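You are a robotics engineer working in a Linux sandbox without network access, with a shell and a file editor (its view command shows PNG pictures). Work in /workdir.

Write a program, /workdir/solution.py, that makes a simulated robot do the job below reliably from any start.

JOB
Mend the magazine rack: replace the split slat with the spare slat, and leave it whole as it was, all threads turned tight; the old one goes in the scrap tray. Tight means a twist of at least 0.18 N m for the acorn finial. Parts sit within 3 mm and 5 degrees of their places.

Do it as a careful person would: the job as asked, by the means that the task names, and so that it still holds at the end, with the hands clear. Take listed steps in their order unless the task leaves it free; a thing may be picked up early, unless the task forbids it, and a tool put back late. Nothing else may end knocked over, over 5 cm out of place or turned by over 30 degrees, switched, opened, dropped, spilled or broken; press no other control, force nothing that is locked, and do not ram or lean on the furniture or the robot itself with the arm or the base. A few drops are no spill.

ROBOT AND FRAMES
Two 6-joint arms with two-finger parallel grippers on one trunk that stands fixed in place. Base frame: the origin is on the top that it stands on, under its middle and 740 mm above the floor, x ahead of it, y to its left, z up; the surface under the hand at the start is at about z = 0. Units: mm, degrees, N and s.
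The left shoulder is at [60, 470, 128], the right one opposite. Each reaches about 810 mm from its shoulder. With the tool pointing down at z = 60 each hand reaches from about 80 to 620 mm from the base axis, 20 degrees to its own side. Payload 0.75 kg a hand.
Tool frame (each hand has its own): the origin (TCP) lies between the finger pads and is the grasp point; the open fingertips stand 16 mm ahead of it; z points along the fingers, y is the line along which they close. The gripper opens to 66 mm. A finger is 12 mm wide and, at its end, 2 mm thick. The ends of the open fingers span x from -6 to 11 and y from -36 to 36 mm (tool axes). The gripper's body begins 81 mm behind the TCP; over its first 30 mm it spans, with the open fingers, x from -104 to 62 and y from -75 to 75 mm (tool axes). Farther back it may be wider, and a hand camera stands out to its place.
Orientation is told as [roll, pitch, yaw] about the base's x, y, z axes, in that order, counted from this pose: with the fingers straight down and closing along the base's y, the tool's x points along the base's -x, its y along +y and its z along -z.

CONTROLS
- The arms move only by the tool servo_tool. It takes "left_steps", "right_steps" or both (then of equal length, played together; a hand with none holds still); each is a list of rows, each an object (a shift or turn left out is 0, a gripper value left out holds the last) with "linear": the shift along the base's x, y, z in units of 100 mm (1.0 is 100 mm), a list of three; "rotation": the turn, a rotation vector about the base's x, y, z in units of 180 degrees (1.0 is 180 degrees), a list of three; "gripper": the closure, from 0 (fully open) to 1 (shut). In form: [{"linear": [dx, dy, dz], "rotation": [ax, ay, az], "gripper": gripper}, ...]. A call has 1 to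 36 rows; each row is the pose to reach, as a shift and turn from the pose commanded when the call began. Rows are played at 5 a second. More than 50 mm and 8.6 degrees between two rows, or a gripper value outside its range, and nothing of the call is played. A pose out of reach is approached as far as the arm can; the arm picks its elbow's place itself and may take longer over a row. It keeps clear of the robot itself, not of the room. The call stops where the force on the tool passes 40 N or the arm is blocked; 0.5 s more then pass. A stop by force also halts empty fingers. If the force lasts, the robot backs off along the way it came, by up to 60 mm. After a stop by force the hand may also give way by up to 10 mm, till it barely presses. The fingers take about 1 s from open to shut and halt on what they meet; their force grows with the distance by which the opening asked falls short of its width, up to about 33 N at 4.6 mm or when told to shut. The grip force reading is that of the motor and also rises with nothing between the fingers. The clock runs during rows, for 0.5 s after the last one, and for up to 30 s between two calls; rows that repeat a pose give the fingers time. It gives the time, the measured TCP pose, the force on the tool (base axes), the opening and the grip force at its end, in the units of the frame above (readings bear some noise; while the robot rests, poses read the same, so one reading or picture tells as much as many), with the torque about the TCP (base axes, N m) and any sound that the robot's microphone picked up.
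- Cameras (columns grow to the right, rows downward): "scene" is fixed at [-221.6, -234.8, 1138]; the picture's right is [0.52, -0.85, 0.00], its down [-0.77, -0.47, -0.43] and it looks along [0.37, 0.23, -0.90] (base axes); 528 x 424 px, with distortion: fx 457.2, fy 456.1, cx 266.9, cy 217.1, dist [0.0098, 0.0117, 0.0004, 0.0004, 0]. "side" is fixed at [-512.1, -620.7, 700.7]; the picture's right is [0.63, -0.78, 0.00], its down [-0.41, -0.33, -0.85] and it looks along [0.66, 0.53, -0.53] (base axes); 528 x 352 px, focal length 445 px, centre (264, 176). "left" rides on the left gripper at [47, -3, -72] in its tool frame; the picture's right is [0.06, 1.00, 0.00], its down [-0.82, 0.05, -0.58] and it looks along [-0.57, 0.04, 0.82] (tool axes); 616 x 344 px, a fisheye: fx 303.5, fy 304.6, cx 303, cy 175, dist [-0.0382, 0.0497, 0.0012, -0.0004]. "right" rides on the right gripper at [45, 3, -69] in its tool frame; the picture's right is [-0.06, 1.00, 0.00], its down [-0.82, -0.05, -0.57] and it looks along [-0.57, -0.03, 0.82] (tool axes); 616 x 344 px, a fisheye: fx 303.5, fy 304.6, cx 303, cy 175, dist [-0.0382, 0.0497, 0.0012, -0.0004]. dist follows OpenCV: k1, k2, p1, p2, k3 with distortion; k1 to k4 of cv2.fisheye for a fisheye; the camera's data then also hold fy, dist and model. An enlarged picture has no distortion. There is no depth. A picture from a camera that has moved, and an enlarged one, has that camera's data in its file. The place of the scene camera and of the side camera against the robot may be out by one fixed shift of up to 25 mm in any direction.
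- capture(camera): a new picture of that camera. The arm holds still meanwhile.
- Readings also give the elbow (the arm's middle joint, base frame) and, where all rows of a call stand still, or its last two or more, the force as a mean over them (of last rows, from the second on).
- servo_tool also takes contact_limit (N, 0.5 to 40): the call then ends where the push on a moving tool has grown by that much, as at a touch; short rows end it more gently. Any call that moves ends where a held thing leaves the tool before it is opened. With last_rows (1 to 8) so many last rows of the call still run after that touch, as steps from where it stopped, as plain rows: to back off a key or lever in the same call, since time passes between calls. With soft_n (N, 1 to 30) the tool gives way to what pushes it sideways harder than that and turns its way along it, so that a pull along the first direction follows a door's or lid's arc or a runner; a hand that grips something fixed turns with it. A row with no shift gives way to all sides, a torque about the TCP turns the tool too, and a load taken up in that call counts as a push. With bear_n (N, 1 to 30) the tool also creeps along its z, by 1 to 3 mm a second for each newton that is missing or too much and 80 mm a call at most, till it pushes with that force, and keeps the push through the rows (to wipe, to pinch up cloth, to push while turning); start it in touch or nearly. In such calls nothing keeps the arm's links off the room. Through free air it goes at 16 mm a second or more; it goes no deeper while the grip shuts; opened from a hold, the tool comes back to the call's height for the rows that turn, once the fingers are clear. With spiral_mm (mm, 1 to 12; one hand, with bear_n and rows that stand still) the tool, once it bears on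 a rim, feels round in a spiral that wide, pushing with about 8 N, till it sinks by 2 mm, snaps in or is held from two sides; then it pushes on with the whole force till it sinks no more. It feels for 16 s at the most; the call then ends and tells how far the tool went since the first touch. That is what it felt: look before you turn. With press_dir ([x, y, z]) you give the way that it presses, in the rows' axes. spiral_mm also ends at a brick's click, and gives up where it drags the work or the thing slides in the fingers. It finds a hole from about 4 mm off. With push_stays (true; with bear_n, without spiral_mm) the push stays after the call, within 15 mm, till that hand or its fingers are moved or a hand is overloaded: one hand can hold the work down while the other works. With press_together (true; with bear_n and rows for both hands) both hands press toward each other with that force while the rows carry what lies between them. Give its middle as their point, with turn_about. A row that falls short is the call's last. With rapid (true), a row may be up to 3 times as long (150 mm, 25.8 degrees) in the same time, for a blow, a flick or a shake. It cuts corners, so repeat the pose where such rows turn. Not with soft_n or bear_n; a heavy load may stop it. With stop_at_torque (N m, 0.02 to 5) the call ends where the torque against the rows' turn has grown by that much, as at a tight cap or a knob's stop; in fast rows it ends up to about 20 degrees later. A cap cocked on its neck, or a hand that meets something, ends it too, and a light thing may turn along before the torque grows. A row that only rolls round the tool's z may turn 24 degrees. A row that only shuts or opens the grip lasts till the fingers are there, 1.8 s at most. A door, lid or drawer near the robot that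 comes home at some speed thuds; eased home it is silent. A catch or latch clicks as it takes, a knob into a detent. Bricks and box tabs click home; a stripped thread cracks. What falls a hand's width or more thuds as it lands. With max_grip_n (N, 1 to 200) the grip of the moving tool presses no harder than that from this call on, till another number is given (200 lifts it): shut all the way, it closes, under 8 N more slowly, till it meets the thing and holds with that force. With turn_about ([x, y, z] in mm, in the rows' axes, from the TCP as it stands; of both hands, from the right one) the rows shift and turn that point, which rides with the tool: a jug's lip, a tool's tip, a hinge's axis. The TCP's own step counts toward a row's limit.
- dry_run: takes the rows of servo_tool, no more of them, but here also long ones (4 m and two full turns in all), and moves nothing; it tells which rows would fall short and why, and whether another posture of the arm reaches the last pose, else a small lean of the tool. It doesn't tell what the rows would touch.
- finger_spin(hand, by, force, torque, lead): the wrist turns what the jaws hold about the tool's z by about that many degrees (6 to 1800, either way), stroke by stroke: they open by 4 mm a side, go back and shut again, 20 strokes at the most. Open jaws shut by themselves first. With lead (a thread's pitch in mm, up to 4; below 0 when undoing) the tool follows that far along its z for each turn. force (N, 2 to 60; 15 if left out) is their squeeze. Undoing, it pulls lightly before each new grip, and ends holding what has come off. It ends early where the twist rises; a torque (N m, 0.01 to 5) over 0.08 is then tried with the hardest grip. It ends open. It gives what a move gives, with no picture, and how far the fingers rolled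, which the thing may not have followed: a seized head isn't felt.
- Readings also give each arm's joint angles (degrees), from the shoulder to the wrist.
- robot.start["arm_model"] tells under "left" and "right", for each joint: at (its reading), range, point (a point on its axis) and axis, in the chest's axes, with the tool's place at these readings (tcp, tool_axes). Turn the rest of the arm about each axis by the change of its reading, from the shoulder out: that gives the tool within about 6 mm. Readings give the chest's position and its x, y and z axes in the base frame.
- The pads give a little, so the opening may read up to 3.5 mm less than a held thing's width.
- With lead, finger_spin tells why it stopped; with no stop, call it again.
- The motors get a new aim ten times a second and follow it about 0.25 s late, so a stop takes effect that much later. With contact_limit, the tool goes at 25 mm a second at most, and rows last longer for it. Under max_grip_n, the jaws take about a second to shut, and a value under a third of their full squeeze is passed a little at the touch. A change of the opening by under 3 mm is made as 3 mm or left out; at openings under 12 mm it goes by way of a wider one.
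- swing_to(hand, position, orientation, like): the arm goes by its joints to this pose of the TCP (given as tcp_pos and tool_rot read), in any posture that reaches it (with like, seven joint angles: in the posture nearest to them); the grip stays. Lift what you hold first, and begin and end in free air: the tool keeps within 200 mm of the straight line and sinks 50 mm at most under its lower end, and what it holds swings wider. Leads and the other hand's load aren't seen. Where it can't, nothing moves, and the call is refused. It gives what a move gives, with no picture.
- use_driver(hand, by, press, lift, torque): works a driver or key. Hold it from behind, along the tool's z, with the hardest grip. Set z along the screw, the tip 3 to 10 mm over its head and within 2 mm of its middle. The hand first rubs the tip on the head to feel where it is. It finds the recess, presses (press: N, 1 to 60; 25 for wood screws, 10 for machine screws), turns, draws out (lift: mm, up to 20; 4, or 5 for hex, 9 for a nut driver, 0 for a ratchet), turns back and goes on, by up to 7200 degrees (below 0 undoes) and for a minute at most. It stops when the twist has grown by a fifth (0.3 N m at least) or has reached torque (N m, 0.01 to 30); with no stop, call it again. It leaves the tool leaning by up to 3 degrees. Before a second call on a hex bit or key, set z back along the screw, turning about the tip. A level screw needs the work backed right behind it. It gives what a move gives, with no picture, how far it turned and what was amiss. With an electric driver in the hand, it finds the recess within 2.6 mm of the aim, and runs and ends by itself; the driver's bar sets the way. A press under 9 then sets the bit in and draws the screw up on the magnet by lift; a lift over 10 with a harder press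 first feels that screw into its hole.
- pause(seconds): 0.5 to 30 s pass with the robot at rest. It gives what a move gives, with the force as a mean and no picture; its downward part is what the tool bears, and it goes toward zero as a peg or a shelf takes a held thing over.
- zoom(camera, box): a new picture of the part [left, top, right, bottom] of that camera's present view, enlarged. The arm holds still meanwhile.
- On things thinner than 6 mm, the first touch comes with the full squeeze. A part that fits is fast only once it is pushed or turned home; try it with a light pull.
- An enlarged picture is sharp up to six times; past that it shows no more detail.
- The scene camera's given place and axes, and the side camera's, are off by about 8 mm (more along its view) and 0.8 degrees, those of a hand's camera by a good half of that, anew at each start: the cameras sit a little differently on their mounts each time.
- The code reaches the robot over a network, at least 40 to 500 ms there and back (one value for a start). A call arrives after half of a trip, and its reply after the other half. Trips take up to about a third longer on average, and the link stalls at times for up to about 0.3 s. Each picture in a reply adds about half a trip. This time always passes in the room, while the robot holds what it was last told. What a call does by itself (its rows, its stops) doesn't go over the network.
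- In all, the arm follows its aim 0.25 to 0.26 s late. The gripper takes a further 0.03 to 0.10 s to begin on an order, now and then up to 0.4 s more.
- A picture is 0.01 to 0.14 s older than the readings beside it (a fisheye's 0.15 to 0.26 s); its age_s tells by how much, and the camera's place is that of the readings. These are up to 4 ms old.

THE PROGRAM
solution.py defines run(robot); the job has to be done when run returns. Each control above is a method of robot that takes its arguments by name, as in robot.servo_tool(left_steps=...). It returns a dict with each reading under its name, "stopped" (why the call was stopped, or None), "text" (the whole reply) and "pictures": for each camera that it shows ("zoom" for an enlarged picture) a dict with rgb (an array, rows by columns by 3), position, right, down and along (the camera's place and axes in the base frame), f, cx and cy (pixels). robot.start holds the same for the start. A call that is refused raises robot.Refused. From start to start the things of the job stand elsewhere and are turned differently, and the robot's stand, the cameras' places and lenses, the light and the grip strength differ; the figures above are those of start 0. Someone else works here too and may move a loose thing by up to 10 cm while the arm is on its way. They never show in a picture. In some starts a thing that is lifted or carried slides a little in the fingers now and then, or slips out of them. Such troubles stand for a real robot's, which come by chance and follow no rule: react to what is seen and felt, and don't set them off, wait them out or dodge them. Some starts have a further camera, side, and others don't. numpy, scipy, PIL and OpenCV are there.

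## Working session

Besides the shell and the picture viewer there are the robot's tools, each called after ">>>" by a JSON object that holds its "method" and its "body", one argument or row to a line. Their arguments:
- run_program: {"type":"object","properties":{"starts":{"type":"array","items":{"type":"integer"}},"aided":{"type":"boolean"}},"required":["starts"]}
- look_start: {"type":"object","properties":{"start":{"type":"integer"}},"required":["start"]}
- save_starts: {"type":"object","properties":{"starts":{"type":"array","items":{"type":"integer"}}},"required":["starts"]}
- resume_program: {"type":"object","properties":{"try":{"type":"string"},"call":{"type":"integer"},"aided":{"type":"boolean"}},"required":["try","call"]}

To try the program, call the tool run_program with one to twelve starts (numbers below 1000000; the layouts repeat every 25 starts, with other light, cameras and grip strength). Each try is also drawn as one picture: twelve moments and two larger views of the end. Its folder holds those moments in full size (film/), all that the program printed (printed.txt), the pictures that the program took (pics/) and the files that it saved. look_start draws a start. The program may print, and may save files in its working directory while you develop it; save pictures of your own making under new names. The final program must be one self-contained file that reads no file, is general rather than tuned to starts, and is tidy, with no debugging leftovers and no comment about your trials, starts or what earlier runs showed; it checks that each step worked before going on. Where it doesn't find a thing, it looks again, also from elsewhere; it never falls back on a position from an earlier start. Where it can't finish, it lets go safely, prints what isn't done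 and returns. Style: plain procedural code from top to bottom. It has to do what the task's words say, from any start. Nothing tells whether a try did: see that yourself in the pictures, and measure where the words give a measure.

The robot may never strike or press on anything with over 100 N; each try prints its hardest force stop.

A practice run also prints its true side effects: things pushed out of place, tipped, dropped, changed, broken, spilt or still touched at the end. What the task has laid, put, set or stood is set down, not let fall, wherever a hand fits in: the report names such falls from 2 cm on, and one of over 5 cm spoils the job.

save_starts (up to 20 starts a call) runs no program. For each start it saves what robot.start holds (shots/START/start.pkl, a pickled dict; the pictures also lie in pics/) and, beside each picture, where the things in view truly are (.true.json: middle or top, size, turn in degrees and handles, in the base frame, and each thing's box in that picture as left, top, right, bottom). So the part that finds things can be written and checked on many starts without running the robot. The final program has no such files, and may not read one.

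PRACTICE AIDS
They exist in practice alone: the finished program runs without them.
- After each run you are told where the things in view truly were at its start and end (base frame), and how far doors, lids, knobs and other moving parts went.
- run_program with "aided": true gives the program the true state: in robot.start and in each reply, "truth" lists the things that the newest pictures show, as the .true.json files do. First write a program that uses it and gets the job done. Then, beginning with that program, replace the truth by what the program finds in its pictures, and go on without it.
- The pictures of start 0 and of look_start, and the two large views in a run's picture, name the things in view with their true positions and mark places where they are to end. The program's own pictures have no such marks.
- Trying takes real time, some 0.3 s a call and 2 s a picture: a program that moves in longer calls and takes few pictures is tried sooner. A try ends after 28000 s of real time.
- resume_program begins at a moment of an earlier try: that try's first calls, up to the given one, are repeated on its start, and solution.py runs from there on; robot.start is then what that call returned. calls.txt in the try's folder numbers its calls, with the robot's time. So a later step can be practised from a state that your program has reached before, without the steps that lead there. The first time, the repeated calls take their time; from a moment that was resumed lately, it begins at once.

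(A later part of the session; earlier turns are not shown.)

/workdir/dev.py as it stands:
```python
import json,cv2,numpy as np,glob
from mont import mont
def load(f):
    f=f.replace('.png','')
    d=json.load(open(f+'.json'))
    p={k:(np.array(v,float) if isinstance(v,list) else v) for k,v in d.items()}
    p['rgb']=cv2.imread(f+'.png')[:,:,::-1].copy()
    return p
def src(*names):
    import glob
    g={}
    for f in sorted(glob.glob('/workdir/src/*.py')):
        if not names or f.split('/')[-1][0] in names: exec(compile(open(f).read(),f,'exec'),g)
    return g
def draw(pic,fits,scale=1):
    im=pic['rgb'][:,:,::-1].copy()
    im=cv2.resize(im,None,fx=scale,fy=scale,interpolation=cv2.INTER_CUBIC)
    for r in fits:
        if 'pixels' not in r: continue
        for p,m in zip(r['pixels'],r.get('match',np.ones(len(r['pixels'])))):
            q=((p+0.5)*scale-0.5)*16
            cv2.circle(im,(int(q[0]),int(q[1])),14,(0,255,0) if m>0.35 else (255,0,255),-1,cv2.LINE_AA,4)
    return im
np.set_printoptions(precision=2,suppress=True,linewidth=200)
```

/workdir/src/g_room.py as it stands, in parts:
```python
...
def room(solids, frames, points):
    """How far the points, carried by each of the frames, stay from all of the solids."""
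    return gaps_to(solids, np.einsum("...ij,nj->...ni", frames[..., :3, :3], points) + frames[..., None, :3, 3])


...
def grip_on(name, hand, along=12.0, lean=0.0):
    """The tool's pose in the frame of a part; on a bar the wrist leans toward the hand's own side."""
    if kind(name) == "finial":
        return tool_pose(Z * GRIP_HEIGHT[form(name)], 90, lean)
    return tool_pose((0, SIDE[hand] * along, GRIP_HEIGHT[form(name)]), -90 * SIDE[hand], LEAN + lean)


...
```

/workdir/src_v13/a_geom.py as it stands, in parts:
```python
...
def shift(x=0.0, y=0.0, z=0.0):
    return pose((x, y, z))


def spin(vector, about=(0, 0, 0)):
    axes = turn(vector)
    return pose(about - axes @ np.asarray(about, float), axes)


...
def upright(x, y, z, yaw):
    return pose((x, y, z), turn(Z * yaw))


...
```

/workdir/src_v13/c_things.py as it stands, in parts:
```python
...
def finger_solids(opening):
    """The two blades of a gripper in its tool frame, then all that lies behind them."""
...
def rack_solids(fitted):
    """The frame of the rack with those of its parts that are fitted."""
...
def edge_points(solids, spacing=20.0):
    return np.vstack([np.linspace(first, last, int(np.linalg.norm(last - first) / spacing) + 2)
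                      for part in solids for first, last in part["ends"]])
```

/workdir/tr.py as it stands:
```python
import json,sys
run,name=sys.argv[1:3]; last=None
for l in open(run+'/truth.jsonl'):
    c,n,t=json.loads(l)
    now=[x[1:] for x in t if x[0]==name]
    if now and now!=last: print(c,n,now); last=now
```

```bash
cd /workdir && cat devrun.py; cat src/f_find.py src/d_world.py
```

```text
"""Development harness: loads src/*.py and supplies tracing."""
import glob,pickle,cv2,numpy as np,time
from dev import draw
np.set_printoptions(precision=2,suppress=True,linewidth=220)
G={}
LOG=[None];N=[0]
def log(*a):
    if LOG[0] is None: LOG[0]=open('log.txt','w')
    print(*a,file=LOG[0],flush=True)
def TRACE(world,picture,name,found,step,surprise,good):
    N[0]+=1
    cam=world['parent']['picture']
    log('  see %03d'%N[0],cam,'f%d'%picture['f'],name,'share %.2f n %d'%(found['share'],found['count']),'step',step,'sur %.1f'%surprise,'sd',np.sqrt(np.abs(np.diag(found['cover']))),'' if good else 'REJECTED')
    cv2.imwrite('fit%03d.jpg'%N[0],draw(picture,[found]))
def MOVED(world,hand,goal,stopped,change,angles,lag):
    T=G['located'](world,hand);r=world['reading']
    log('mv %.0f'%r['clock'],hand[0],goal[:3,3].round(1),'err',(T[:3,3]-goal[:3,3]).round(1),G['turn_of'](T[:3,:3]@goal[:3,:3].T).round(1),'dq',(world['angles'][hand]-angles).round(1),'F',r[hand+'_contact_force'],'o',r[hand+'_opening'],stopped or '','' if world['sure'][hand] else '?')
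def DUMP(world,picture):
    with open('dump.pkl','ab') as o: pickle.dump(({k:v for k,v in world.items() if k!='robot'},picture),o)
G.update(DUMP=DUMP,TRACE=TRACE,MOVED=MOVED,log=log)
for f in sorted(glob.glob('/workdir/src/*.py')): exec(compile(open(f).read(),f,'exec'),G)
_fit=G['fit']
def fit(picture,solids,guess,freedom,others=(),spacing=6.0):
    r=_fit(picture,solids,guess,freedom,others,spacing)
    if os.path.exists('/workdir/DUMP'):
        with open('fits.pkl','ab') as o: pickle.dump((N[0]+1,CALLS[0],{k:v for k,v in picture.items() if k not in('rgb','colours')},solids,guess,freedom,others,spacing,r['pose'],r['share']),o)
    return r
G['fit']=fit
def save(world,name):
    pickle.dump({k:v for k,v in world.items() if k!='robot'},open(name+'.pkl','wb'))
    log('SAVED',name,'clock',world['reading']['clock'])
def restore(robot,path):
    w=pickle.load(open(path,'rb'));w['robot']=robot;w.setdefault('barred',[]);w.setdefault('makeshift grips',[])
    return w
G.update(save=save,restore=restore)
def truth(reply,name):
    t=reply['truth'];t=t['things'] if isinstance(t,dict) else t
    return [x for x in t if x['name']==name]
G['truth']=truth

import traceback,types,json,os
CALLS=[0]
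def proxy(robot,hook=None):
    P=types.SimpleNamespace(start=robot.start,Refused=robot.Refused)
    def wrap(n):
        f=getattr(robot,n)
        def g(**k):
            CALLS[0]+=1
            r=f(**k)
            LAST[0]=r
            if r.get('truth'):
                t=r['truth'];t=t['things'] if isinstance(t,dict) else t
                with open('truth.jsonl','a') as o: o.write(json.dumps([CALLS[0],N[0],[(x['name'],x['centre'],x['yaw'],x.get('tilt')) for x in t if 'centre' in x]])+'\n')
            if 'out of reach' in r.get('text',''): log('SHORT call',CALLS[0],[l[58:] for l in r['text'].split('\n') if 'out of reach' in l])
            if r.get('stopped'): log('STOPPED call',CALLS[0],r['stopped'])
            if r.get('sound') or 'heard' in r.get('text','') or 'microphone' in r.get('text',''): log('SOUND',r.get('sound'),[l for l in r['text'].split('\n') if 'heard' in l or 'sound' in l or 'microphone' in l])
            return r
        return g
    for n in ('servo_tool','capture','zoom','swing_to','dry_run','finger_spin','pause'): setattr(P,n,wrap(n))
    return P
LAST=[None]
G['traceback']=traceback
def drive(robot,resume=None,until=99,after=None,hook=None):
    """resume: path of a stepNN.pkl; hook(world,k) is called before step k"""
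    P=proxy(robot); k=[0]; first=0
    if resume:
        w=restore(P,resume); first=w['_step']; CALLS[0]=w['_call']; G['new_world']=lambda r: w
    f=G['persist']
    def g(world,words,*a):
        k[0]+=1
        if k[0]<=first: return True
        if k[0]>until: raise StopIteration
        if hook: hook(world,k[0])
        log('=== STEP',k[0],words,'call',CALLS[0],'clock',world['reading']['clock'])
        r=f(world,words,*a)
        world['_step']=k[0];world['_call']=CALLS[0]
        save(world,'step%02d'%k[0]); log('   at call',CALLS[0])
        return r
    G['persist']=g
    try: G['run'](P)
    except StopIteration: print('until',k[0]-1,'call',CALLS[0])
    except Exception as e:
        log(traceback.format_exc()); print('CRASH step',k[0],'call',CALLS[0],repr(e)[:300])


# ---------------------------------------------------------------- finding things

BENCH = np.array([[-40.0, -560.0], [600.0, 560.0]])
# For each stuff, the least and the most brightness, redness and yellowness against the lit bench.
COLOUR_RANGES = {WALNUT: [(-2.0, 0.14, 0.08), (-0.15, 0.48, 0.8)], ASH: [(-0.75, -0.02, 0.11), (0.6, 0.24, 0.8)],
                 RED: [(-2.0, 0.45, -0.3), (0.6, 2.0, 0.4)], PAPER: [(0.08, -0.2, -0.3), (1.0, 0.05, -0.03)]}
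# How much of its outline has to show, and how strongly its colour, before a thing counts as found.
LEAST_SHARE = {"slat": 0.35, "rail": 0.35, "finial": 0.2, "tray": 0.42, "rack": 0.38, "leaflet": 0.5}
LEAST_CONTRAST = {"slat": 0.6, "rail": 0.6, "finial": 0.5, "tray": 0.6, "rack": 0.2, "leaflet": 0.2}
CELL = 4.0


def bench_grid(low, high, spacing):
    xs, ys = (np.arange(first, last, spacing) for first, last in zip(low, high))
    return np.stack([*np.meshgrid(xs, ys, indexing="ij"), np.zeros((len(xs), len(ys)))], -1)


def look_up(world, picture, image, points):
    """What image (one value a pixel of the newest picture) holds at these points; not a number outside it."""
    points = carry(inverse(located(world, "picture")), points)
    pixels = project(picture, points)
    return np.where(inside(picture, pixels) & (points[..., 2] > 0), sample(image, pixels), np.nan)


def against_bench(world, picture):
    smooth = cv2.GaussianBlur(shades(picture), (0, 0), 0.7)
    points = bench_grid((0, -450), (500, 450), 10).reshape(-1, 3)
    bench = np.column_stack([look_up(world, picture, smooth[..., k].copy(), points) for k in range(3)])
    bench = bench[np.isfinite(bench[:, 0])]
    bench = bench if len(bench) > 100 else smooth.reshape(-1, 3)
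    return smooth - np.median(bench[bench[:, 0] >= np.median(bench[:, 0])], 0)


def likeness(world, picture, name, *unmasked):
    """How much each pixel looks like the stuff of name; not a number where another thing or a finger shows."""
    stuff = BULK[form(name)]["stuff"]
    low, high = np.array(COLOUR_RANGES[stuff])
    relative = against_bench(world, picture)
    if stuff == ASH:  # Pale wood loses its colour in strong light.
        relative += np.clip(relative[..., :1], 0, 0.5) * (0, 0.15, 0.3)
    image = np.clip(np.minimum(relative - low, high - relative) / (0.25, 0.1, 0.1) + 0.5, 0, 1).prod(-1).astype(np.float32)
    covers = [(other, BULK[form(other)]) for other in world["shapes"] if other not in (name, *unmasked)]
    for other, part in covers + [(hand, part) for hand in HANDS for part in shape_of(world, hand)[:6]]:
        points = carry(inverse(located(world, "picture")) @ located(world, other), edge_points([part], 8))
        points = points[points[:, 2] > 0.3 * np.linalg.norm(points, axis=1)]
        if len(points) > 2:
            cv2.fillConvexPoly(image, cv2.convexHull(project(picture, points).astype(np.int32)), np.nan)
    return image


def probes(name):
    """Points just inside the patches of name and around them, with weights that measure the contrast."""
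    points, weights = [], []
    for frame, width, length in PATCHES[form(name)]:
        for gap, weight in ((0, 1.0), (22, -0.8)):
            corners = np.array([(1, 1, 0), (1, -1, 0), (-1, -1, 0), (-1, 1, 0)]) * [width + gap, length + gap, 0]
            ring = np.vstack([np.linspace(first, last, int(np.linalg.norm(last - first) / 25) + 2, endpoint=False)
                              for first, last in zip(corners, np.roll(corners, 1, 0))])
            points.append(carry(frame, ring))
            weights.append(np.full(len(ring), weight / len(ring)))
    return np.vstack(points), np.concatenate(weights) / (len(weights) / 2)


def likely_places(world, picture, image, name):
    """The places on the bench where name stands out most in its likeness, best first."""
    yaws = {"finial": [0], "rack": range(-45, 46, 3), "leaflet": range(-60, 61, 2)}.get(kind(name), range(-90, 90, 2))
    points, weights = probes(name)
    border = int(np.linalg.norm(points[:, :2], axis=1).max() / CELL) + 2
    grid = bench_grid(BENCH[0] - border * CELL, BENCH[1] + border * CELL, CELL)
    heights = np.round((points[:, 2] + STANDS_AT[form(name)]) / 4) * 4
    layers = {z: np.nan_to_num(look_up(world, picture, image, grid + Z * z)) for z in set(heights)}
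    rows, columns = np.array(grid.shape[:2]) - 2 * border
    scores = np.zeros((len(yaws), rows, columns), np.float32)
    for score, yaw in zip(scores, yaws):
        cells = np.round(points @ turn(Z * yaw).T / CELL).astype(int) + border
        for (row, column, _), z, weight in zip(cells, heights, weights):
            score += np.float32(weight) * layers[z][row:row + rows, column:column + columns]
    best, places = scores.max(0), []
    while best.max() > 0.2 and len(places) < 4:
        row, column = np.unravel_index(best.argmax(), best.shape)
        x, y, _ = grid[border + row, border + column]
        places.append(upright(x, y, 0, yaws[scores[:, row, column].argmax()]))
        cv2.circle(best, (int(column), int(row)), 10, 0, -1)
    return places


def contrast(world, picture, image, name):
    """How much more name looks like its stuff than its surroundings do; less if too little of it shows."""
    points, weights = probes(name)
    values = look_up(world, picture, image, carry(located(world, name), points))
    shown = weights[np.isfinite(values) & (weights > 0)].sum()
    return np.nan_to_num(values) @ weights / max(shown, 0.75)


def slid_along(world, picture, name):
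    """How far a bar lies along its own length from where it is thought to be, judged by where its sides show."""
    if kind(name) not in BARS:
        return 0.0
    width, _, height = SHAPES[form(name)][0]["ends"].max((0, 1))
    frame = relation(world, "picture", name)[0]
    endless = block((-width, width), (-300, 300), (-height, height), BULK[form(name)]["stuff"], 0.6)
    edges = outline(picture, placed([endless], frame), in_the_way(world, name), 2.0)
    rim = edges["before"] != edges["behind"]
    if rim.sum() < 20:
        return 0.0
    match = support(np.zeros(len(rim)), *edge_evidence(picture, edges, 4)[2:], 1.5)[0][rim]
    ys, slides = carry(inverse(frame), edges["points"][rim])[:, 1], np.arange(-140, 141, 2.0)
    length = (SHAPES[form(name)][0] if form(name) == "fallen slat" else BULK[form(name)])["ends"][..., 1].max()
    scores = (np.abs(ys - slides[:, None]) < length) @ (match - 0.3) - 0.04 * np.abs(slides)
    return slides[scores.argmax()]


def tried_at(world, picture, image, name, place):
    """Supposes that name is about at this place. Gives the share of its outline that shows, and what is then known."""
    shape = rack_solids(world["fitted"]) if name == "rack" else SHAPES[form(name)]
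    least = max(LEAST_SHARE[kind(name)], 0.35)
    if name in world["frames"] and kind(name) in BARS and place[:3, 1] @ located(world, name)[:3, 1] < 0:
        place = place @ spin(Z * 180)
    for _ in range(2):
        trial = copied(world)
        stand(trial, name, place, 25 if name == "rack" else 12, 2.5)
        share = sight(trial, picture, name, shape, least=least - 0.1, spacing=4.0)
        slide = slid_along(trial, picture, name)
        place = located(trial, name) @ shift(y=slide)
        log('   place', name, place[:2, 3], heading(place), 'share', share, slide, contrast(trial, picture, image, name))
        if not share or abs(slide) < 8:
            break
    trial["shapes"][name] = shape
    good = share >= least and abs(slide) < 12 and contrast(trial, picture, image, name) > LEAST_CONTRAST[kind(name)]
    return share * good, trial


def spot(world, picture, name):
    """Searches the whole newest picture for name, which stands or lies somewhere on the bench."""
    names = postures(name)
    for posture in names:
        world["shapes"].pop(posture, None)
    image = likeness(world, picture, names[0])
    for place in likely_places(world, picture, image, names[0]):
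        share, best = tried_at(world, picture, image, names[0], place)
        for fallen in names[1:]:
            trials = [tried_at(world, picture, image, fallen, place @ spin(Z * yaw))
                      for yaw in (range(0, 360, 30) if kind(name) == "finial" else [0])]
            share, best = max([(share * 1.1, best)] + trials, key=lambda trial: trial[0])
        if share:
            world.update(best)
            return True
    return False


def still_there(world, picture, name, slack=24):
    """Whether the newest picture shows name about where it was; its place is then improved."""
    share = sight(world, picture, name, least=0.55 if kind(name) == "finial" else 0.35)
    log('   there', name, slid_along(world, picture, name))
    return share > 0 and abs(slid_along(world, picture, name)) < slack


def stand(world, name, place, slip, twist):
    """Notes that name stands on the bench, about at this place."""
    place = upright(*place[:2, 3], STANDS_AT[form(name)], heading(place))
    tilt, twist = {"finial": (0.1, 0), "fallen finial": (15, 4 * twist)}.get(form(name), (0.1, twist))
    define(world, name, place, (slip, slip, 0.2, tilt, 0.1, twist))


# ---------------------------------------------------------------- what is known, and how well
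# Every uncertain quantity (an arm's errors, a camera's mount, a thing's pose) is a frame of six numbers
# that hangs on a parent. One Kalman filter holds them all, so each picture improves all that it bears on.

HANDS = ("left", "right")
SIDE = {"left": 1, "right": -1}
JOINTS = [0, 1, 3, 4, 5, 6]
PLAY = np.array([0.45, 0.45, 0.45, 0.1, 0.1, 0.1])
ON_BENCH = np.array([1, 1, 0, 0, 0, 1])


def arm_chain(world, hand, angles):
    """The tool's pose at these joint angles, and its change per degree of each joint."""
    model = world["models"][hand]
    frame = shift(*world["chest"])
    axes, points = [], []
    for joint, angle in zip(JOINTS, angles):
        axis, point = unit(np.array(model["axis"][joint])), np.array(model["point"][joint])
        axes.append(frame[:3, :3] @ axis)
        points.append(carry(frame, point))
        frame = frame @ spin(axis * (angle - model["at"][joint]), point)
    tool = frame @ pose(model["tcp"], Rotation.from_matrix(np.transpose(model["tool_axes"])).as_matrix())
    return tool, np.vstack([np.radians(np.cross(axes, tool[:3, 3] - points)).T, np.transpose(axes)])


def angles_for(world, hand, tool, start):
    """The joint angles near start that bring the ideal arm to the pose tool, or None."""
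    angles = np.array(start, float)
    for _ in range(40):
        frame, rates = arm_chain(world, hand, angles)
        miss = np.r_[tool[:3, 3] - frame[:3, 3], turn_of(tool[:3, :3] @ frame[:3, :3].T)]
        if np.abs(miss).max() < 0.01:
            return angles
        step = np.linalg.lstsq(rates, miss, rcond=1e-4)[0]
        angles += step * min(1, 25 / np.abs(step).max())
    return None


def located(world, name, frames=None):
    frames = frames or world["frames"]
    if name is None:
        return np.eye(4)
    if name in HANDS:
        return tool_at(world, name, world["angles"][name], frames)
    return located(world, world["parent"][name], frames) @ frames[name]


def tool_at(world, hand, angles, frames=None):
    """Where the tool truly is when the joints read these angles."""
    frames = frames or world["frames"]
    ideal = arm_chain(world, hand, angles + frames[hand + " joints"])[0]
    return base_error(world, hand, frames) @ ideal @ frames[hand + " tool"] @ frames[hand + " play"]


def base_error(world, hand, frames):
    foot = shift(*world["models"][hand]["point"][1])
    return foot @ frames[hand + " base"] @ inverse(foot)


def held_by(world, hand):
    return next((name for name in world["shapes"] if world["parent"][name] == hand), None)


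def known_posture(world, name):
    """The name by which a part goes as it now stands or lies; None if it is not known where it is."""
    return next((posture for posture in postures(name) if posture in world["shapes"]), None)


def ancestry(world, name):
    if name in HANDS:
        return {name + part for part in (" joints", " base", " tool", " play")}
    return set() if name is None else {name} | ancestry(world, world["parent"][name])


def stepped(value, step):
    return value + step if value.ndim == 1 else nudged(value, step)


def slot(world, name):
    start = 6 * list(world["frames"]).index(name)
    return slice(start, start + 6)


def define(world, name, value, doubts, parent=None):
    if name not in world["frames"]:
        world["cover"] = np.pad(world["cover"], (0, 6))
    world["frames"][name], world["parent"][name] = value, parent
    rows = slot(world, name)
    world["cover"][rows] = world["cover"][:, rows] = 0
    loosen(world, name, doubts)


def loosen(world, name, doubts):
    rows = slot(world, name)
    world["cover"][rows, rows] += np.diag(np.square(doubts) + 1e-6)


def relation(world, origin, name):
    """The pose of name in the axes of origin, and its change with everything that is uncertain."""
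    def between(frames):
        return inverse(located(world, origin, frames)) @ located(world, name, frames)

    frames = world["frames"]
    now = between(frames)
    slopes = np.zeros((6, len(world["cover"])))
    for key in ancestry(world, origin) ^ ancestry(world, name):
        changes = [offset(now, between({**frames, key: stepped(frames[key], step)})) for step in 0.01 * np.eye(6)]
        slopes[:, slot(world, key)] = np.transpose(changes) / 0.01
    return now, slopes


def hang(world, name, parent):
    """From now on name moves with parent."""
    value, slopes = relation(world, parent, name)
    change = np.eye(len(world["cover"]))
    change[slot(world, name)] = slopes
    world["cover"] = change @ world["cover"] @ change.T
    world["frames"][name], world["parent"][name] = value, parent


def lose_track(world, name):
    """Only the last place of name is known from now on."""
    hang(world, name, None)
    world["shapes"].pop(name, None)


def force_onto(world, name, value, keep, doubts):
    """Gives name a new value; only the steps marked in keep are still in doubt as they were."""
    rows = slot(world, name)
    world["frames"][name] = value
    world["cover"][rows] *= np.reshape(keep, (6, 1))
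    world["cover"][:, rows] *= keep
    loosen(world, name, doubts)


def learn(world, slopes, expected, step, left_over):
    gain = world["cover"] @ slopes.T @ np.linalg.inv(expected)
    change = gain @ step
    world["cover"] = world["cover"] - gain @ (expected - left_over) @ gain.T
    world["cover"] = (world["cover"] + world["cover"].T) / 2
    for name, value in world["frames"].items():
        world["frames"][name] = stepped(value, change[slot(world, name)])


def read_pose(reading, hand):
    axes = Rotation.from_euler("xyz", reading[hand + "_tool_rot"], degrees=True).as_matrix()
    return pose(reading[hand + "_tcp_pos"], axes @ FINGERS_DOWN)


def take_reading(world, reading):
    """Takes in a reply. The play of an arm that has moved is no longer what it was."""
    world["reading"] = reading
    for hand in HANDS:
        told = np.array(reading[hand + "_joint angles"])[JOINTS]
        angles = angles_for(world, hand, read_pose(reading, hand), told)
        angles = told if angles is None else angles
        travel = np.abs(angles - world["angles"].get(hand, angles)).max()
        world["angles"][hand] = angles
        if travel > 0.01:
            kept = 0.93 * np.exp(-travel / 25)
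            play = nudged(np.eye(4), kept * offset(np.eye(4), world["frames"][hand + " play"]))
            force_onto(world, hand + " play", play, np.full(6, kept), PLAY * np.sqrt(1 - kept ** 2))
    return reading


def new_world(robot):
    start = robot.start
    world = {"robot": robot, "models": start["arm_model"], "chest": (0, 0, round(start["chest position"][2])),
             "frames": {}, "parent": {}, "cover": np.zeros((0, 0)), "angles": {}, "shapes": {}, "stated": {},
             "seats": dict(SEATS), "fitted": set(SEATS), "rack's way": [], "lens": {}, "command": {}, "lag": {},
             "sure": {}, "gripped": {}, "barred": [], "makeshift grips": []}
    take_reading(world, start)
    for hand in HANDS:
        define(world, hand + " joints", np.zeros(6), (0.8, 0.6, 0.6, 2.5, 1.8, 3.0))
        define(world, hand + " base", np.eye(4), (6, 6, 3, 0.4, 0.4, 0.1))
        define(world, hand + " tool", np.eye(4), (1.2, 1.0, 1.2, 0.3, 0.3, 0.3))
        define(world, hand + " play", np.eye(4), PLAY)
        world["command"][hand] = read_pose(start, hand)
        world["lag"][hand] = USUAL_LAG.copy()
        world["sure"][hand] = False
    for camera, picture in start["pictures"].items():
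        world["lens"][camera] = picture
        if camera in HANDS:
            world["stated"][camera] = inverse(read_pose(start, camera)) @ stated_pose(picture)
            define(world, camera + " camera", world["stated"][camera], (5, 4, 6, 0.5, 0.5, 0.5), camera)
        else:
            world["stated"][camera] = stated_pose(picture)
            define(world, camera + " camera", stated_pose(picture), (12, 12, 18, 0.8, 0.8, 0.8))
    return world


# ---------------------------------------------------------------- looking

# What one picture cannot tell: at best, and of a bar that is seen end on from the hand that holds it.
BLUR, END_ON_BLUR = (0.15, 0.15, 0.15, 0.05, 0.05, 0.05), (0.15, 1.0, 1.0, 1.0, 1.0, 0.08)


def viewed(world, camera, picture):
    """Hangs the picture's own frame (an enlarged one is turned) on its camera."""
    stated = world["stated"][camera]
    if camera in HANDS:
        stated = read_pose(world["reading"], camera) @ stated
    turned = (inverse(stated) @ stated_pose(picture))[:3, :3]
    enlarged = "model" not in picture and picture["f"] > 1.05 * world["lens"][camera]["f"]
    define(world, "picture", pose(axes=turned if enlarged else None), (0.1, 0.1, 0.2, 0.05, 0.05, 0.05), camera + " camera")
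    return picture


def snap(world, camera, points=None, margin=15):
    """A new picture; enlarged to the given points (base frame) where that gains detail."""
    lens = world["lens"][camera]
    rows, columns = lens["rgb"].shape[:2]
    if points is not None:
        pixels = project(lens, carry(inverse(located(world, camera + " camera")), points))
        low = np.clip(pixels.min(0) - margin, 0, [columns - 60, rows - 60])
        high = np.clip(pixels.max(0) + margin, low + 60, [columns, rows])
        if np.max(high - low) < 0.6 * columns:
            box = [int(value) for value in (*low, *high)]
            return viewed(world, camera, world["robot"].zoom(camera=camera, box=box)["pictures"]["zoom"])
    return viewed(world, camera, world["robot"].capture(camera=camera)["pictures"][camera])


def shape_of(world, name):
    if name in HANDS:
        return finger_solids(world["reading"][name + "_opening"])
    return world["shapes"][name]


def in_the_way(world, name):
    """The solids of all but name, in the axes of the newest picture."""
    back = inverse(located(world, "picture"))
    return [part for other in (*HANDS, *world["shapes"]) if other != name
            for part in placed(shape_of(world, other), back @ located(world, other))]


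def sight(world, picture, name, solids=None, hidden_by=(), least=0.35, spacing=6.0):
    """Finds name in the newest picture and learns from it. Gives the share of its outline that was found."""
    solids = solids or shape_of(world, name)
    guess, slopes = relation(world, "picture", name)
    end_on = kind(name) in BARS and world["parent"]["picture"] == f"{world['parent'][name]} camera"
    expected = slopes @ world["cover"] @ slopes.T + np.diag(np.square(END_ON_BLUR if end_on else BLUR))
    found = fit(picture, solids, guess, np.linalg.cholesky(expected), placed(hidden_by, guess) + in_the_way(world, name), spacing)
    step = offset(guess, found["pose"])
    surprise = np.sqrt(step @ np.linalg.solve(expected, step))
    good = found["share"] >= least and found["count"] >= 8 and surprise < 6
    TRACE(world, picture, name, found, step, surprise, good)
    if good:
        learn(world, slopes, expected, step, found["cover"])
    return found["share"] if good else 0.0


def copied(world):
    return {**world, **{key: world[key].copy() for key in ("frames", "parent", "cover", "shapes")}}


def sight_anew(world, picture, name, doubts, least):
    """Like sight; if name shows poorly, it may have moved by several times the doubts, and the best fit counts."""
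    trials = []
    for amount in (0, 4, 12):
        trial = copied(world)
        loosen(trial, name, np.minimum(amount * np.array(doubts), (25, 25, 12, 10, 3, 6)))
        trials.append((sight(trial, picture, name, least=least) * (1 - 0.01 * amount), trial))
        if trials[-1][0] > least + 0.12:
            break
    share, trial = max(trials, key=lambda entry: entry[0])
    if share:
        world.update(trial)
    return share > 0


def sight_fingers(world, picture, hand):
    fingers = shape_of(world, hand)
    return sight(world, picture, hand, fingers[:2], fingers[2:], least=0.74, spacing=3.0)
```

```bash
cd /workdir && cat t43.py | head -40; python3 t43.py 2>&1 | tail -40 | cut -c1-200; grep -h INRACK runs/048_*/log.txt | head -50
```

```text
import glob,re,json
for run in ['029_start21','035_start56','037_start63','037_start65','041_start73','041_start74','041_start85','044_start68','045_start110','045_start121']:
    L=open('runs/%s/log.txt'%run).read().split('\n')
    for i,l in enumerate(L):
        if l.startswith('RuntimeError') and 'slipped' in l:
            j=i
            while not L[j].startswith('Traceback'): j-=1
            mv=[x for x in L[max(0,j-12):j] if x.startswith('mv')][-2:]
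            print(run,l[18:-25]); 
            for x in mv: print('    ',x[:150])
            g=[x for x in L[i:i+200] if x.startswith('GRIP') or x.startswith('PERCH')][:1]
            print('    ',g[0][:110] if g else '')
037_start65 spare slat s
     mv 659 l [251.1 199.  289. ] err [0.2 1.2 0.2] [ 0.1 -0.2  0.5] dq [-0.1 -0.3  0.2 -0.2 -0.2  0.3] F [7.1, -6.0, 5.0] o 65.8  
     mv 662 r [190.7 -30.4 320. ] err [  -5.4 -297.8 -107.1] [-0.3 -1.2 89.1] dq [ -32.6  -39.2   64.3    4.3   -0.1 -122.8] F [-1.0, -0.2, 0.3] o 0.0 stop
     GRIP spare slat 27.625431060791016 right [ 194.67 -334.25   12.4 ] 83.06092958783134 [  0. -12.   8.] [0. 0. 0
041_start73 top rail s
     mv 391 l [193.2 -13.7 217.1] err [-0.9 -0.1 -0.8] [ 0.2  0.2 -0. ] dq [ 0.1  0.1 -0.1  0.1  0.2  0. ] F [-2.7, 11.5, -4.4] o 55.4  
     mv 395 l [192.4 -14.  257. ] err [  0.1   0.3 -13.3] [0.  0.1 0.1] dq [-0.  -0.6  3.5  0.1 -2.8 -0.2] F [2.1, -4.3, 4.0] o 0.0 stopped in row 6 (left 
     PERCH top rail [  0.   0. 206.] [0.48 0.63 0.47 0.63] [ -0.94  -0.82 203.45   0.15  -0.93  -0.09]
041_start74 top rail s
     mv 431 l [206.7   2.6 257.6] err [-0.4  0.5 -2.2] [ 0.3 -0.1 -0.2] dq [ 0.1  0.   0.4 -0.1 -0.1 -0.1] F [-4.0, 12.8, -7.4] o 31.2  
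     mv 439 l [490.  283.1  90.8] err [ 1.  -0.1  0.7] [ 0.1  0.2 -0.1] dq [-0.   0.3 -0.6 -0.1  0.5  0. ] F [-6.4, 0.1, -1.1] o 0.0 stopped in row 28 (lef
     GRIP top rail 16.95513916015625 left [491.5  270.48   7.98] -0.43352553713892056 [ 0.  12.  10.5] [0. 0. 0.]
041_start85 number 6 slat s
     mv 466 l [197.3  -1.2 191.3] err [-0.2 -0.7 -0.1] [ 0.  -0.  -0.1] dq [ 0.   0.1 -0.2  0.   0.1 -0.1] F [5.4, -15.8, 3.4] o 35.2  
     mv 470 l [196.9  -1.5 257.7] err [ -0.    0.9 -32.9] [0.1 0.1 0.1] dq [-0.  -1.2  8.2  0.1 -6.8 -0.7] F [0.6, 0.3, 0.4] o 0.0 stopped in row 7 (left h
     PERCH number 6 slat [  0.     0.   183.68] [0.52 0.62 0.52 0.63] [  0.07   0.16 180.99   0.04   0.63  -0.08]
044_start68 number 4 slat s
     mv 552 l [195.3   6.3 255.8] err [ 1.3 -0.4 -3.1] [ 0.3 -0.1  0.1] dq [-0.1  0.2  0.2 -0.2 -0.3  0. ] F [-4.0, 11.1, -6.4] o 10.9  
     mv 561 l [307.1 380.   90.9] err [-0.6 -0.5 31.2] [ 0.1 -0.2 -0.4] dq [ 0.2 -3.4 -4.   0.6  7.1 -1.3] F [0.6, -0.5, -1.1] o 0.0 stopped in row 27 (lef
     GRIP number 4 slat 9.253257751464844 left [321.17 379.07  12.4 ] 89.31159868411879 [ 0. 12.  8.] [0. 0. 0.]
045_start110 top rail s
     mv 546 l [189.8 -16.2 259.2] err [-0.2 -0.4 -3.2] [ 0.4  0.2 -0.3] dq [ 0.   0.3  0.   0.1  0.1 -0.3] F [-4.9, 15.0, -7.8] o 31.3  
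     mv 552 l [490.  282.7  92.6] err [-276.8 -287.5  206. ] [ 1.   0.3 -7.1] dq [ 51.4   2.7 -45.   -8.6  33.8  52. ] F [5.1, -11.8, 9.0] o 0.0 stopped in
     PERCH top rail [  0.   0. 206.] [0.51 0.63 0.51 0.63] [  0.11  -0.8  203.56   0.14  -1.12  -0.03]
045_start110 number 5 slat s
     mv 679 l [189.4 -15.9 166.4] err [-0.6 -0.4 -1.2] [0.  0.3 0. ] dq [-0.   0.1  0.1  0.3 -0.1 -0.1] F [0.7, -2.6, 4.9] o 34.7  
     mv 684 l [188.9 -16.2 255.2] err [ -0.   -0.5 -46.5] [0.1 0.2 0.3] dq [-0.  -1.2 10.8  0.2 -9.4 -0.8] F [1.8, -2.7, 2.2] o 0.0 stopped in row 9 (left 
     PERCH number 5 slat [  0.     0.   158.82] [0.47 0.59 0.48 0.6 ] [  0.03   0.06 156.37   0.21   0.59  -0.  ]
045_start110 top rail s
     mv 1251 l [490.7 283.5  58.5] err [-0.5 -0.3 -2.2] [ 0.1  0.3 -0.2] dq [ 0.   0.3 -0.1  0.   0.1 -0.2] F [0.0, 0.2, -7.7] o 31.3  
     mv 1256 l [188.7 -21.4 300. ] err [230.4 171.    5. ] [0.7 0.2 4.3] dq [-36.   -1.    0.7   6.7   6.1 -29. ] F [-2.0, 0.4, -1.9] o 0.0 stopped in row 
     PERCH top rail [  0.   0. 206.] [0. 0. 0. 0.] [  0.   0. 206.   0.   0.   0.]
045_start121 number 5 slat s
     mv 603 l [199.7  30.5 166.3] err [-0.4  0.2 -0.8] [ 0.1  0.1 -0. ] dq [ 0.   0.   0.1  0.1 -0.1 -0. ] F [0.5, -4.0, 4.1] o 34.8  
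     mv 608 l [199.6  30.6 256.2] err [  0.   -0.3 -53.7] [0.3 0.  0.2] dq [  0.1  -0.1  10.3  -0.  -10.   -0.2] F [-1.1, 2.6, -1.1] o 0.0 stopped in row 8
     PERCH number 5 slat [  0.     0.   158.82] [0.52 0.6  0.51 0.6 ] [  0.26   0.07 156.45  -0.02   0.44  -0.04]
045_start121 number 5 slat s
     mv 651 l [199.2  29.8 167. ] err [-0.5 -0.7 -0.6] [-0.1  0.2  0.1] dq [ 0.   0.1  0.   0.2 -0.1  0.1] F [0.4, -1.3, 5.8] o 35.0  ?
     mv 656 l [199.2  29.6 256.4] err [ -0.8   0.1 -37.7] [0.2 0.2 0.1] dq [ 0.1 -0.4  7.7  0.2 -7.1 -0.2] F [-2.0, 4.1, -2.2] o 0.0 stopped in row 11 (lef
     PERCH number 5 slat [  0.     0.   158.82] [0.52 0.62 0.5  0.62] [  0.31   0.07 156.35  -0.09   0.41  -0.05]
INRACK 0.41 [ 52.44  31.03 121.08  35.07  -0.43  -4.48]
INRACK 0.41 [ 52.42  31.01 120.89  35.11  -0.46  -4.49]
INRACK 0.41 [ 52.42  31.09 120.92  35.13  -0.47  -4.5 ]
INRACK 0.41 [ 52.41  31.06 120.81  35.14  -0.49  -4.5 ]
INRACK 0.35 [ 26.41   9.82 190.2    0.37  -1.16  -0.16]
INRACK 0.31 [ 49.5   49.49 135.06  34.42  -0.79  -2.67]
INRACK 0.31 [ 49.33  49.18 133.51  34.98  -0.79  -2.76]
INRACK 0.27 [ 48.41  33.17 121.87  34.44  -0.73  -2.72]
INRACK 0.34 [ 26.38   3.29 190.21   0.01  -2.82  -0.03]
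INRACK 0.33 [ 49.49  49.54 130.95  35.37  -1.48  -3.28]
INRACK 0.33 [ 50.04  49.87 134.74  34.37  -0.96  -2.96]
INRACK 0.33 [ 49.49  49.37 131.3   35.46  -1.51  -3.31]
INRACK 0.39 [ 24.27  10.53 186.32  -0.75   0.11   0.43]
INRACK 0.32 [ 49.62  52.52 131.57  35.75  -1.32  -3.38]
INRACK 0.32 [ 49.58  49.78 129.42  35.91  -1.75  -3.46]
INRACK 0.31 [ 50.08  49.33 133.24  34.54  -0.65  -3.  ]
INRACK 0.34 [ 25.81   9.09 189.46   0.12  -3.92  -0.06]
INRACK 0.33 [ 49.85  49.34 129.    36.08  -1.63  -3.67]
INRACK 0.32 [ 49.96  49.36 129.78  35.64  -1.68  -3.61]
INRACK 0.32 [ 50.16  48.55 130.9   35.15  -1.75  -3.54]
INRACK 0.36 [ 50.61  45.6  125.    36.3   -1.65  -3.78]
INRACK 0.36 [ 50.63  45.87 125.38  36.34  -1.58  -3.76]
INRACK 0.34 [ 30.77  17.27 196.89   1.43   4.33  -0.72]
INRACK 0.33 [ 50.8   43.51 125.6   35.2   -1.78  -3.63]
INRACK 0.48 [ 96.1   18.46 115.01  34.14   2.06   1.08]
INRACK 0.47 [ 96.52  26.03 118.73  36.46  -3.74  -0.8 ]
INRACK 0.44 [ 96.11  34.87 123.6   34.15   4.81   2.15]
INRACK 0.44 [ 64.75  37.22 122.78  36.16  -1.77  -0.11]
INRACK 0.35 [ 79.58  30.31 118.42  35.32  -2.34  -0.21]
INRACK 0.35 [ 79.59  30.38 118.57  35.11  -2.34  -0.19]
INRACK 0.35 [ 79.6   29.21 118.77  34.98  -2.32  -0.18]
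INRACK 0.35 [ 79.59  29.58 118.45  34.93  -2.28  -0.16]
INRACK 0.61 [ 68.62  12.25 187.53  -0.6    0.19   0.91]
INRACK 0.61 [ 68.63  11.93 187.64  -0.68   0.22   0.91]
INRACK 0.58 [ 68.63   9.63 186.91  -0.32   0.19   0.92]
INRACK 0.58 [ 68.61   9.98 186.77  -0.12   0.14   0.9 ]
INRACK 0.47 [ 44.98  17.63 190.1    0.18  -1.63   0.14]
INRACK 0.44 [ 44.83  17.88 188.81  -0.06  -1.75   0.18]
INRACK 0.43 [ 44.84  17.39 188.84  -0.23  -1.9    0.21]
INRACK 0.37 [ 45.15   1.73 187.69   0.61  -0.57  -0.06]
INRACK 0.46 [ 49.27  21.72 188.83  -0.09  -1.23   0.31]
INRACK 0.46 [ 49.19  22.1  188.4   -0.08  -1.24   0.31]
INRACK 0.45 [ 49.2   22.12 188.44  -0.05  -1.14   0.3 ]
INRACK 0.43 [ 49.26  20.66 188.74  -0.46  -1.21   0.38]
INRACK 0.39 [ 53.8   46.85 129.66  36.37  -1.69   1.41]
INRACK 0.38 [ 53.81  46.79 129.88  36.33  -1.57   1.45]
INRACK 0.38 [ 53.8   46.88 129.6   36.35  -1.86   1.36]
INRACK 0.33 [ 53.67  46.8  127.68  35.45  -2.37   1.26]
```

```bash
cd /workdir && cat > t46.py <<'E'
import devrun, numpy as np
G=devrun.G; globals().update(G)
sol=rack_solids({n for n in SEATS if 'slat' in n})
for x in range(24,101,8):
  for y in (30,48):
    z=121+(y-31)*0.65
    frame=upright(x,y,z,0)@spin(X*35)
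    best=[]
    for spare in (24,14):
      pts=np.unique(edge_points(finger_solids(31.1+spare),5).round(),axis=0)
      res=[]
      for along in (60,75,90,105,120):
        for lean in (-10,5,20,35,50):
          for roll in (0,-8,8,-15,15):
            g=frame@spin(Y*roll)@grip_on('rail','left',along,lean)
            r=room(sol,np.array([g@shift(z=-k) for k in (0,10,20,30,40)]),pts).min()
            res.append((min(r,3)-0.02*abs(roll)-0.01*abs(along-90)-0.01*abs(lean-20),round(float(r),1),along,lean,roll))
      best.append(max(res)[1:])
    g=frame@grip_on('rail','left',90,20)
    print(x,y,best,'now',room(sol,g,np.unique(edge_points(finger_solids(55),5).round(),axis=0)))
E
python3 t46.py
```

```text
24 30 [(-2.0, 90, 20, 0), (-5.0, 120, 20, 0)] now -2.0
24 48 [(-0.7, 120, -10, 8), (-1.6, 120, 35, 8)] now -3.0
32 30 [(-4.3, 120, 20, 8), (-0.4, 105, -10, 15)] now -6.0
32 48 [(-0.4, 120, 5, 15), (2.9, 120, -10, 15)] now -5.0
40 30 [(0.1, 105, 5, 8), (3.0, 90, 5, 8)] now -4.0
40 48 [(2.1, 120, 35, 15), (3.0, 75, 5, 8)] now -3.0
48 30 [(1.0, 105, -10, 0), (4.0, 90, 20, 0)] now 0.0
48 48 [(3.0, 120, 20, 0), (6.0, 120, 20, 0)] now -2.5125122
56 30 [(1.4, 105, -10, -8), (2.1, 105, -10, -8)] now -6.572983
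56 48 [(5.8, 120, 35, 0), (8.2, 120, 35, 0)] now -5.7587433
64 30 [(0.2, 105, -10, -8), (2.1, 105, -10, -8)] now -6.572983
64 48 [(4.1, 120, 50, -8), (2.9, 120, 35, 0)] now -11.77298
72 30 [(0.1, 105, 5, -15), (1.4, 90, -10, -15)] now -7.572983
72 48 [(1.5, 120, 50, -15), (2.3, 75, -10, -15)] now -8.77298
80 30 [(-4.2, 120, -10, -15), (-1.9, 105, 5, -15)] now -7.572983
80 48 [(-4.3, 120, 35, -15), (-0.8, 120, 50, -15)] now -9.77298
88 30 [(-7.6, 90, 20, 0), (-6.4, 90, 5, -15)] now -7.572983
88 48 [(-7.2, 90, -10, -15), (-6.2, 90, -10, -15)] now -9.77298
96 30 [(-6.0, 60, 5, 15), (-7.6, 90, 20, 0)] now -7.572983
96 48 [(-7.5, 90, 20, 8), (-7.7, 75, 5, 0)] now -8.77298
```

View /workdir/runs/048_start207/film.png

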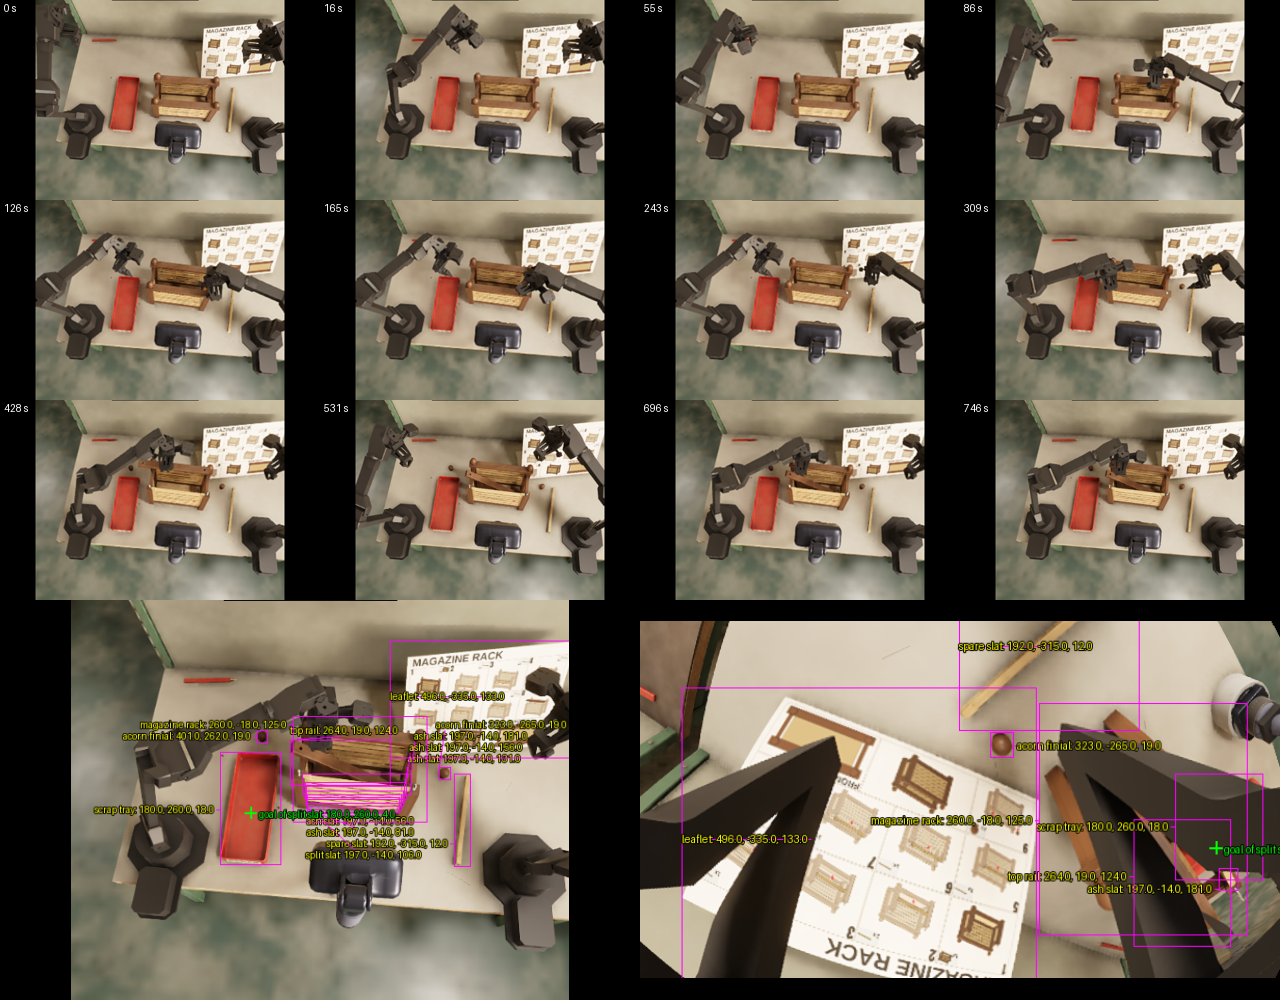

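```bash
cd /workdir && for s in 202 205 222; do echo == $s; cat runs/048_start$s/printed.txt | cut -c1-150 | head -12; python3 tr.py runs/048_start$s "top rail" | tail -8; grep "INRACK\|GRIP top\|HELD" runs/048_start$s/log.txt | tail -8 | cut -c1-150; done
```

```text
== 202
drop at [100]
Trying to take off the top rail: the top rail slipped out of the fingers
until 6 call 312
228 80 [[[290.0, 27.0, 305.0], -91.0, 1]]
229 80 [[[246.0, 15.0, 123.0], -95.0, 145]]
302 277 [[[245.0, 14.0, 123.0], -95.0, 145]]
303 277 [[[256.0, 36.0, 267.0], -91.0, 178]]
304 277 [[[255.0, 35.0, 267.0], -91.0, 178]]
305 280 [[[487.0, 270.0, 78.0], -90.0, 178]]
307 281 [[[488.0, 268.0, 24.0], -90.0, 178]]
308 281 [[[489.0, 268.0, 11.0], -90.0, 178]]
HELD True [ 0.23  0.08 -0.48  0.12  0.09  0.  ]
HELD True [ 0.23 -0.   -0.49  0.   -0.1   0.  ]
HELD True [ 0.21 -0.01 -4.53 -0.01 -0.15 -0.  ]
INRACK 0.41 [ 52.44  31.03 121.08  35.07  -0.43  -4.48]
INRACK 0.41 [ 52.42  31.01 120.89  35.11  -0.46  -4.49]
INRACK 0.41 [ 52.42  31.09 120.92  35.13  -0.47  -4.5 ]
INRACK 0.41 [ 52.41  31.06 120.81  35.14  -0.49  -4.5 ]
HELD True [-0.12 -0.08 -0.18 -0.01 -0.25 -0.01]
== 205
drop at [130]
Trying to take off the top rail: the top rail slipped out of the fingers
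Trying to take off the top rail: the top rail was not found
Trying to take off the top rail: the top rail was not found
Trying to take off the top rail: the top rail was not found
Trying to take off the top rail: the top rail was not found
until 6 call 782
662 1060 [[[261.0, 15.0, 127.0], -96.0, 143]]
663 1060 [[[259.0, 17.0, 127.0], -96.0, 143]]
772 1284 [[[258.0, 16.0, 127.0], -96.0, 143]]
773 1284 [[[271.0, 22.0, 267.0], -92.0, 178]]
775 1287 [[[496.0, 266.0, 79.0], -90.0, 178]]
777 1288 [[[495.0, 264.0, 24.0], -90.0, 178]]
778 1288 [[[496.0, 264.0, 14.0], -90.0, 178]]
780 1288 [[[497.0, 264.0, 8.0], -90.0, 180]]
INRACK 0.33 [ 49.85  49.34 129.    36.08  -1.63  -3.67]
INRACK 0.32 [ 49.96  49.36 129.78  35.64  -1.68  -3.61]
INRACK 0.32 [ 50.16  48.55 130.9   35.15  -1.75  -3.54]
INRACK 0.36 [ 50.61  45.6  125.    36.3   -1.65  -3.78]
INRACK 0.36 [ 50.63  45.87 125.38  36.34  -1.58  -3.76]
INRACK 0.34 [ 30.77  17.27 196.89   1.43   4.33  -0.72]
INRACK 0.33 [ 50.8   43.51 125.6   35.2   -1.78  -3.63]
HELD True [ 1.22  0.01  1.93  0.06 -1.    0.07]
== 222
drop at [115]
Trying to take off the top rail: the top rail slipped out of the fingers
until 6 call 312
225 85 [[[196.0, -25.0, 242.0], -89.0, 0]]
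227 86 [[[305.0, 26.0, 295.0], -89.0, 1]]
228 86 [[[250.0, 17.0, 127.0], -87.0, 143]]
302 285 [[[251.0, 16.0, 127.0], -88.0, 143]]
303 285 [[[260.0, 19.0, 265.0], -89.0, 179]]
305 288 [[[493.0, 264.0, 76.0], -89.0, 179]]
307 289 [[[493.0, 264.0, 20.0], -89.0, 179]]
308 289 [[[495.0, 263.0, 9.0], -89.0, 180]]
HELD True [ 1.02  0.04 -0.03  0.1  -0.31  0.  ]
HELD True [ 0.28 -0.01 -0.72 -0.   -0.08  0.  ]
HELD True [ 0.46 -0.04 -1.02 -0.02 -0.19 -0.  ]
INRACK 0.39 [ 53.8   46.85 129.66  36.37  -1.69   1.41]
INRACK 0.38 [ 53.81  46.79 129.88  36.33  -1.57   1.45]
INRACK 0.38 [ 53.8   46.88 129.6   36.35  -1.86   1.36]
INRACK 0.33 [ 53.67  46.8  127.68  35.45  -2.37   1.26]
HELD True [0.   0.14 0.28 0.05 0.61 0.06]
```

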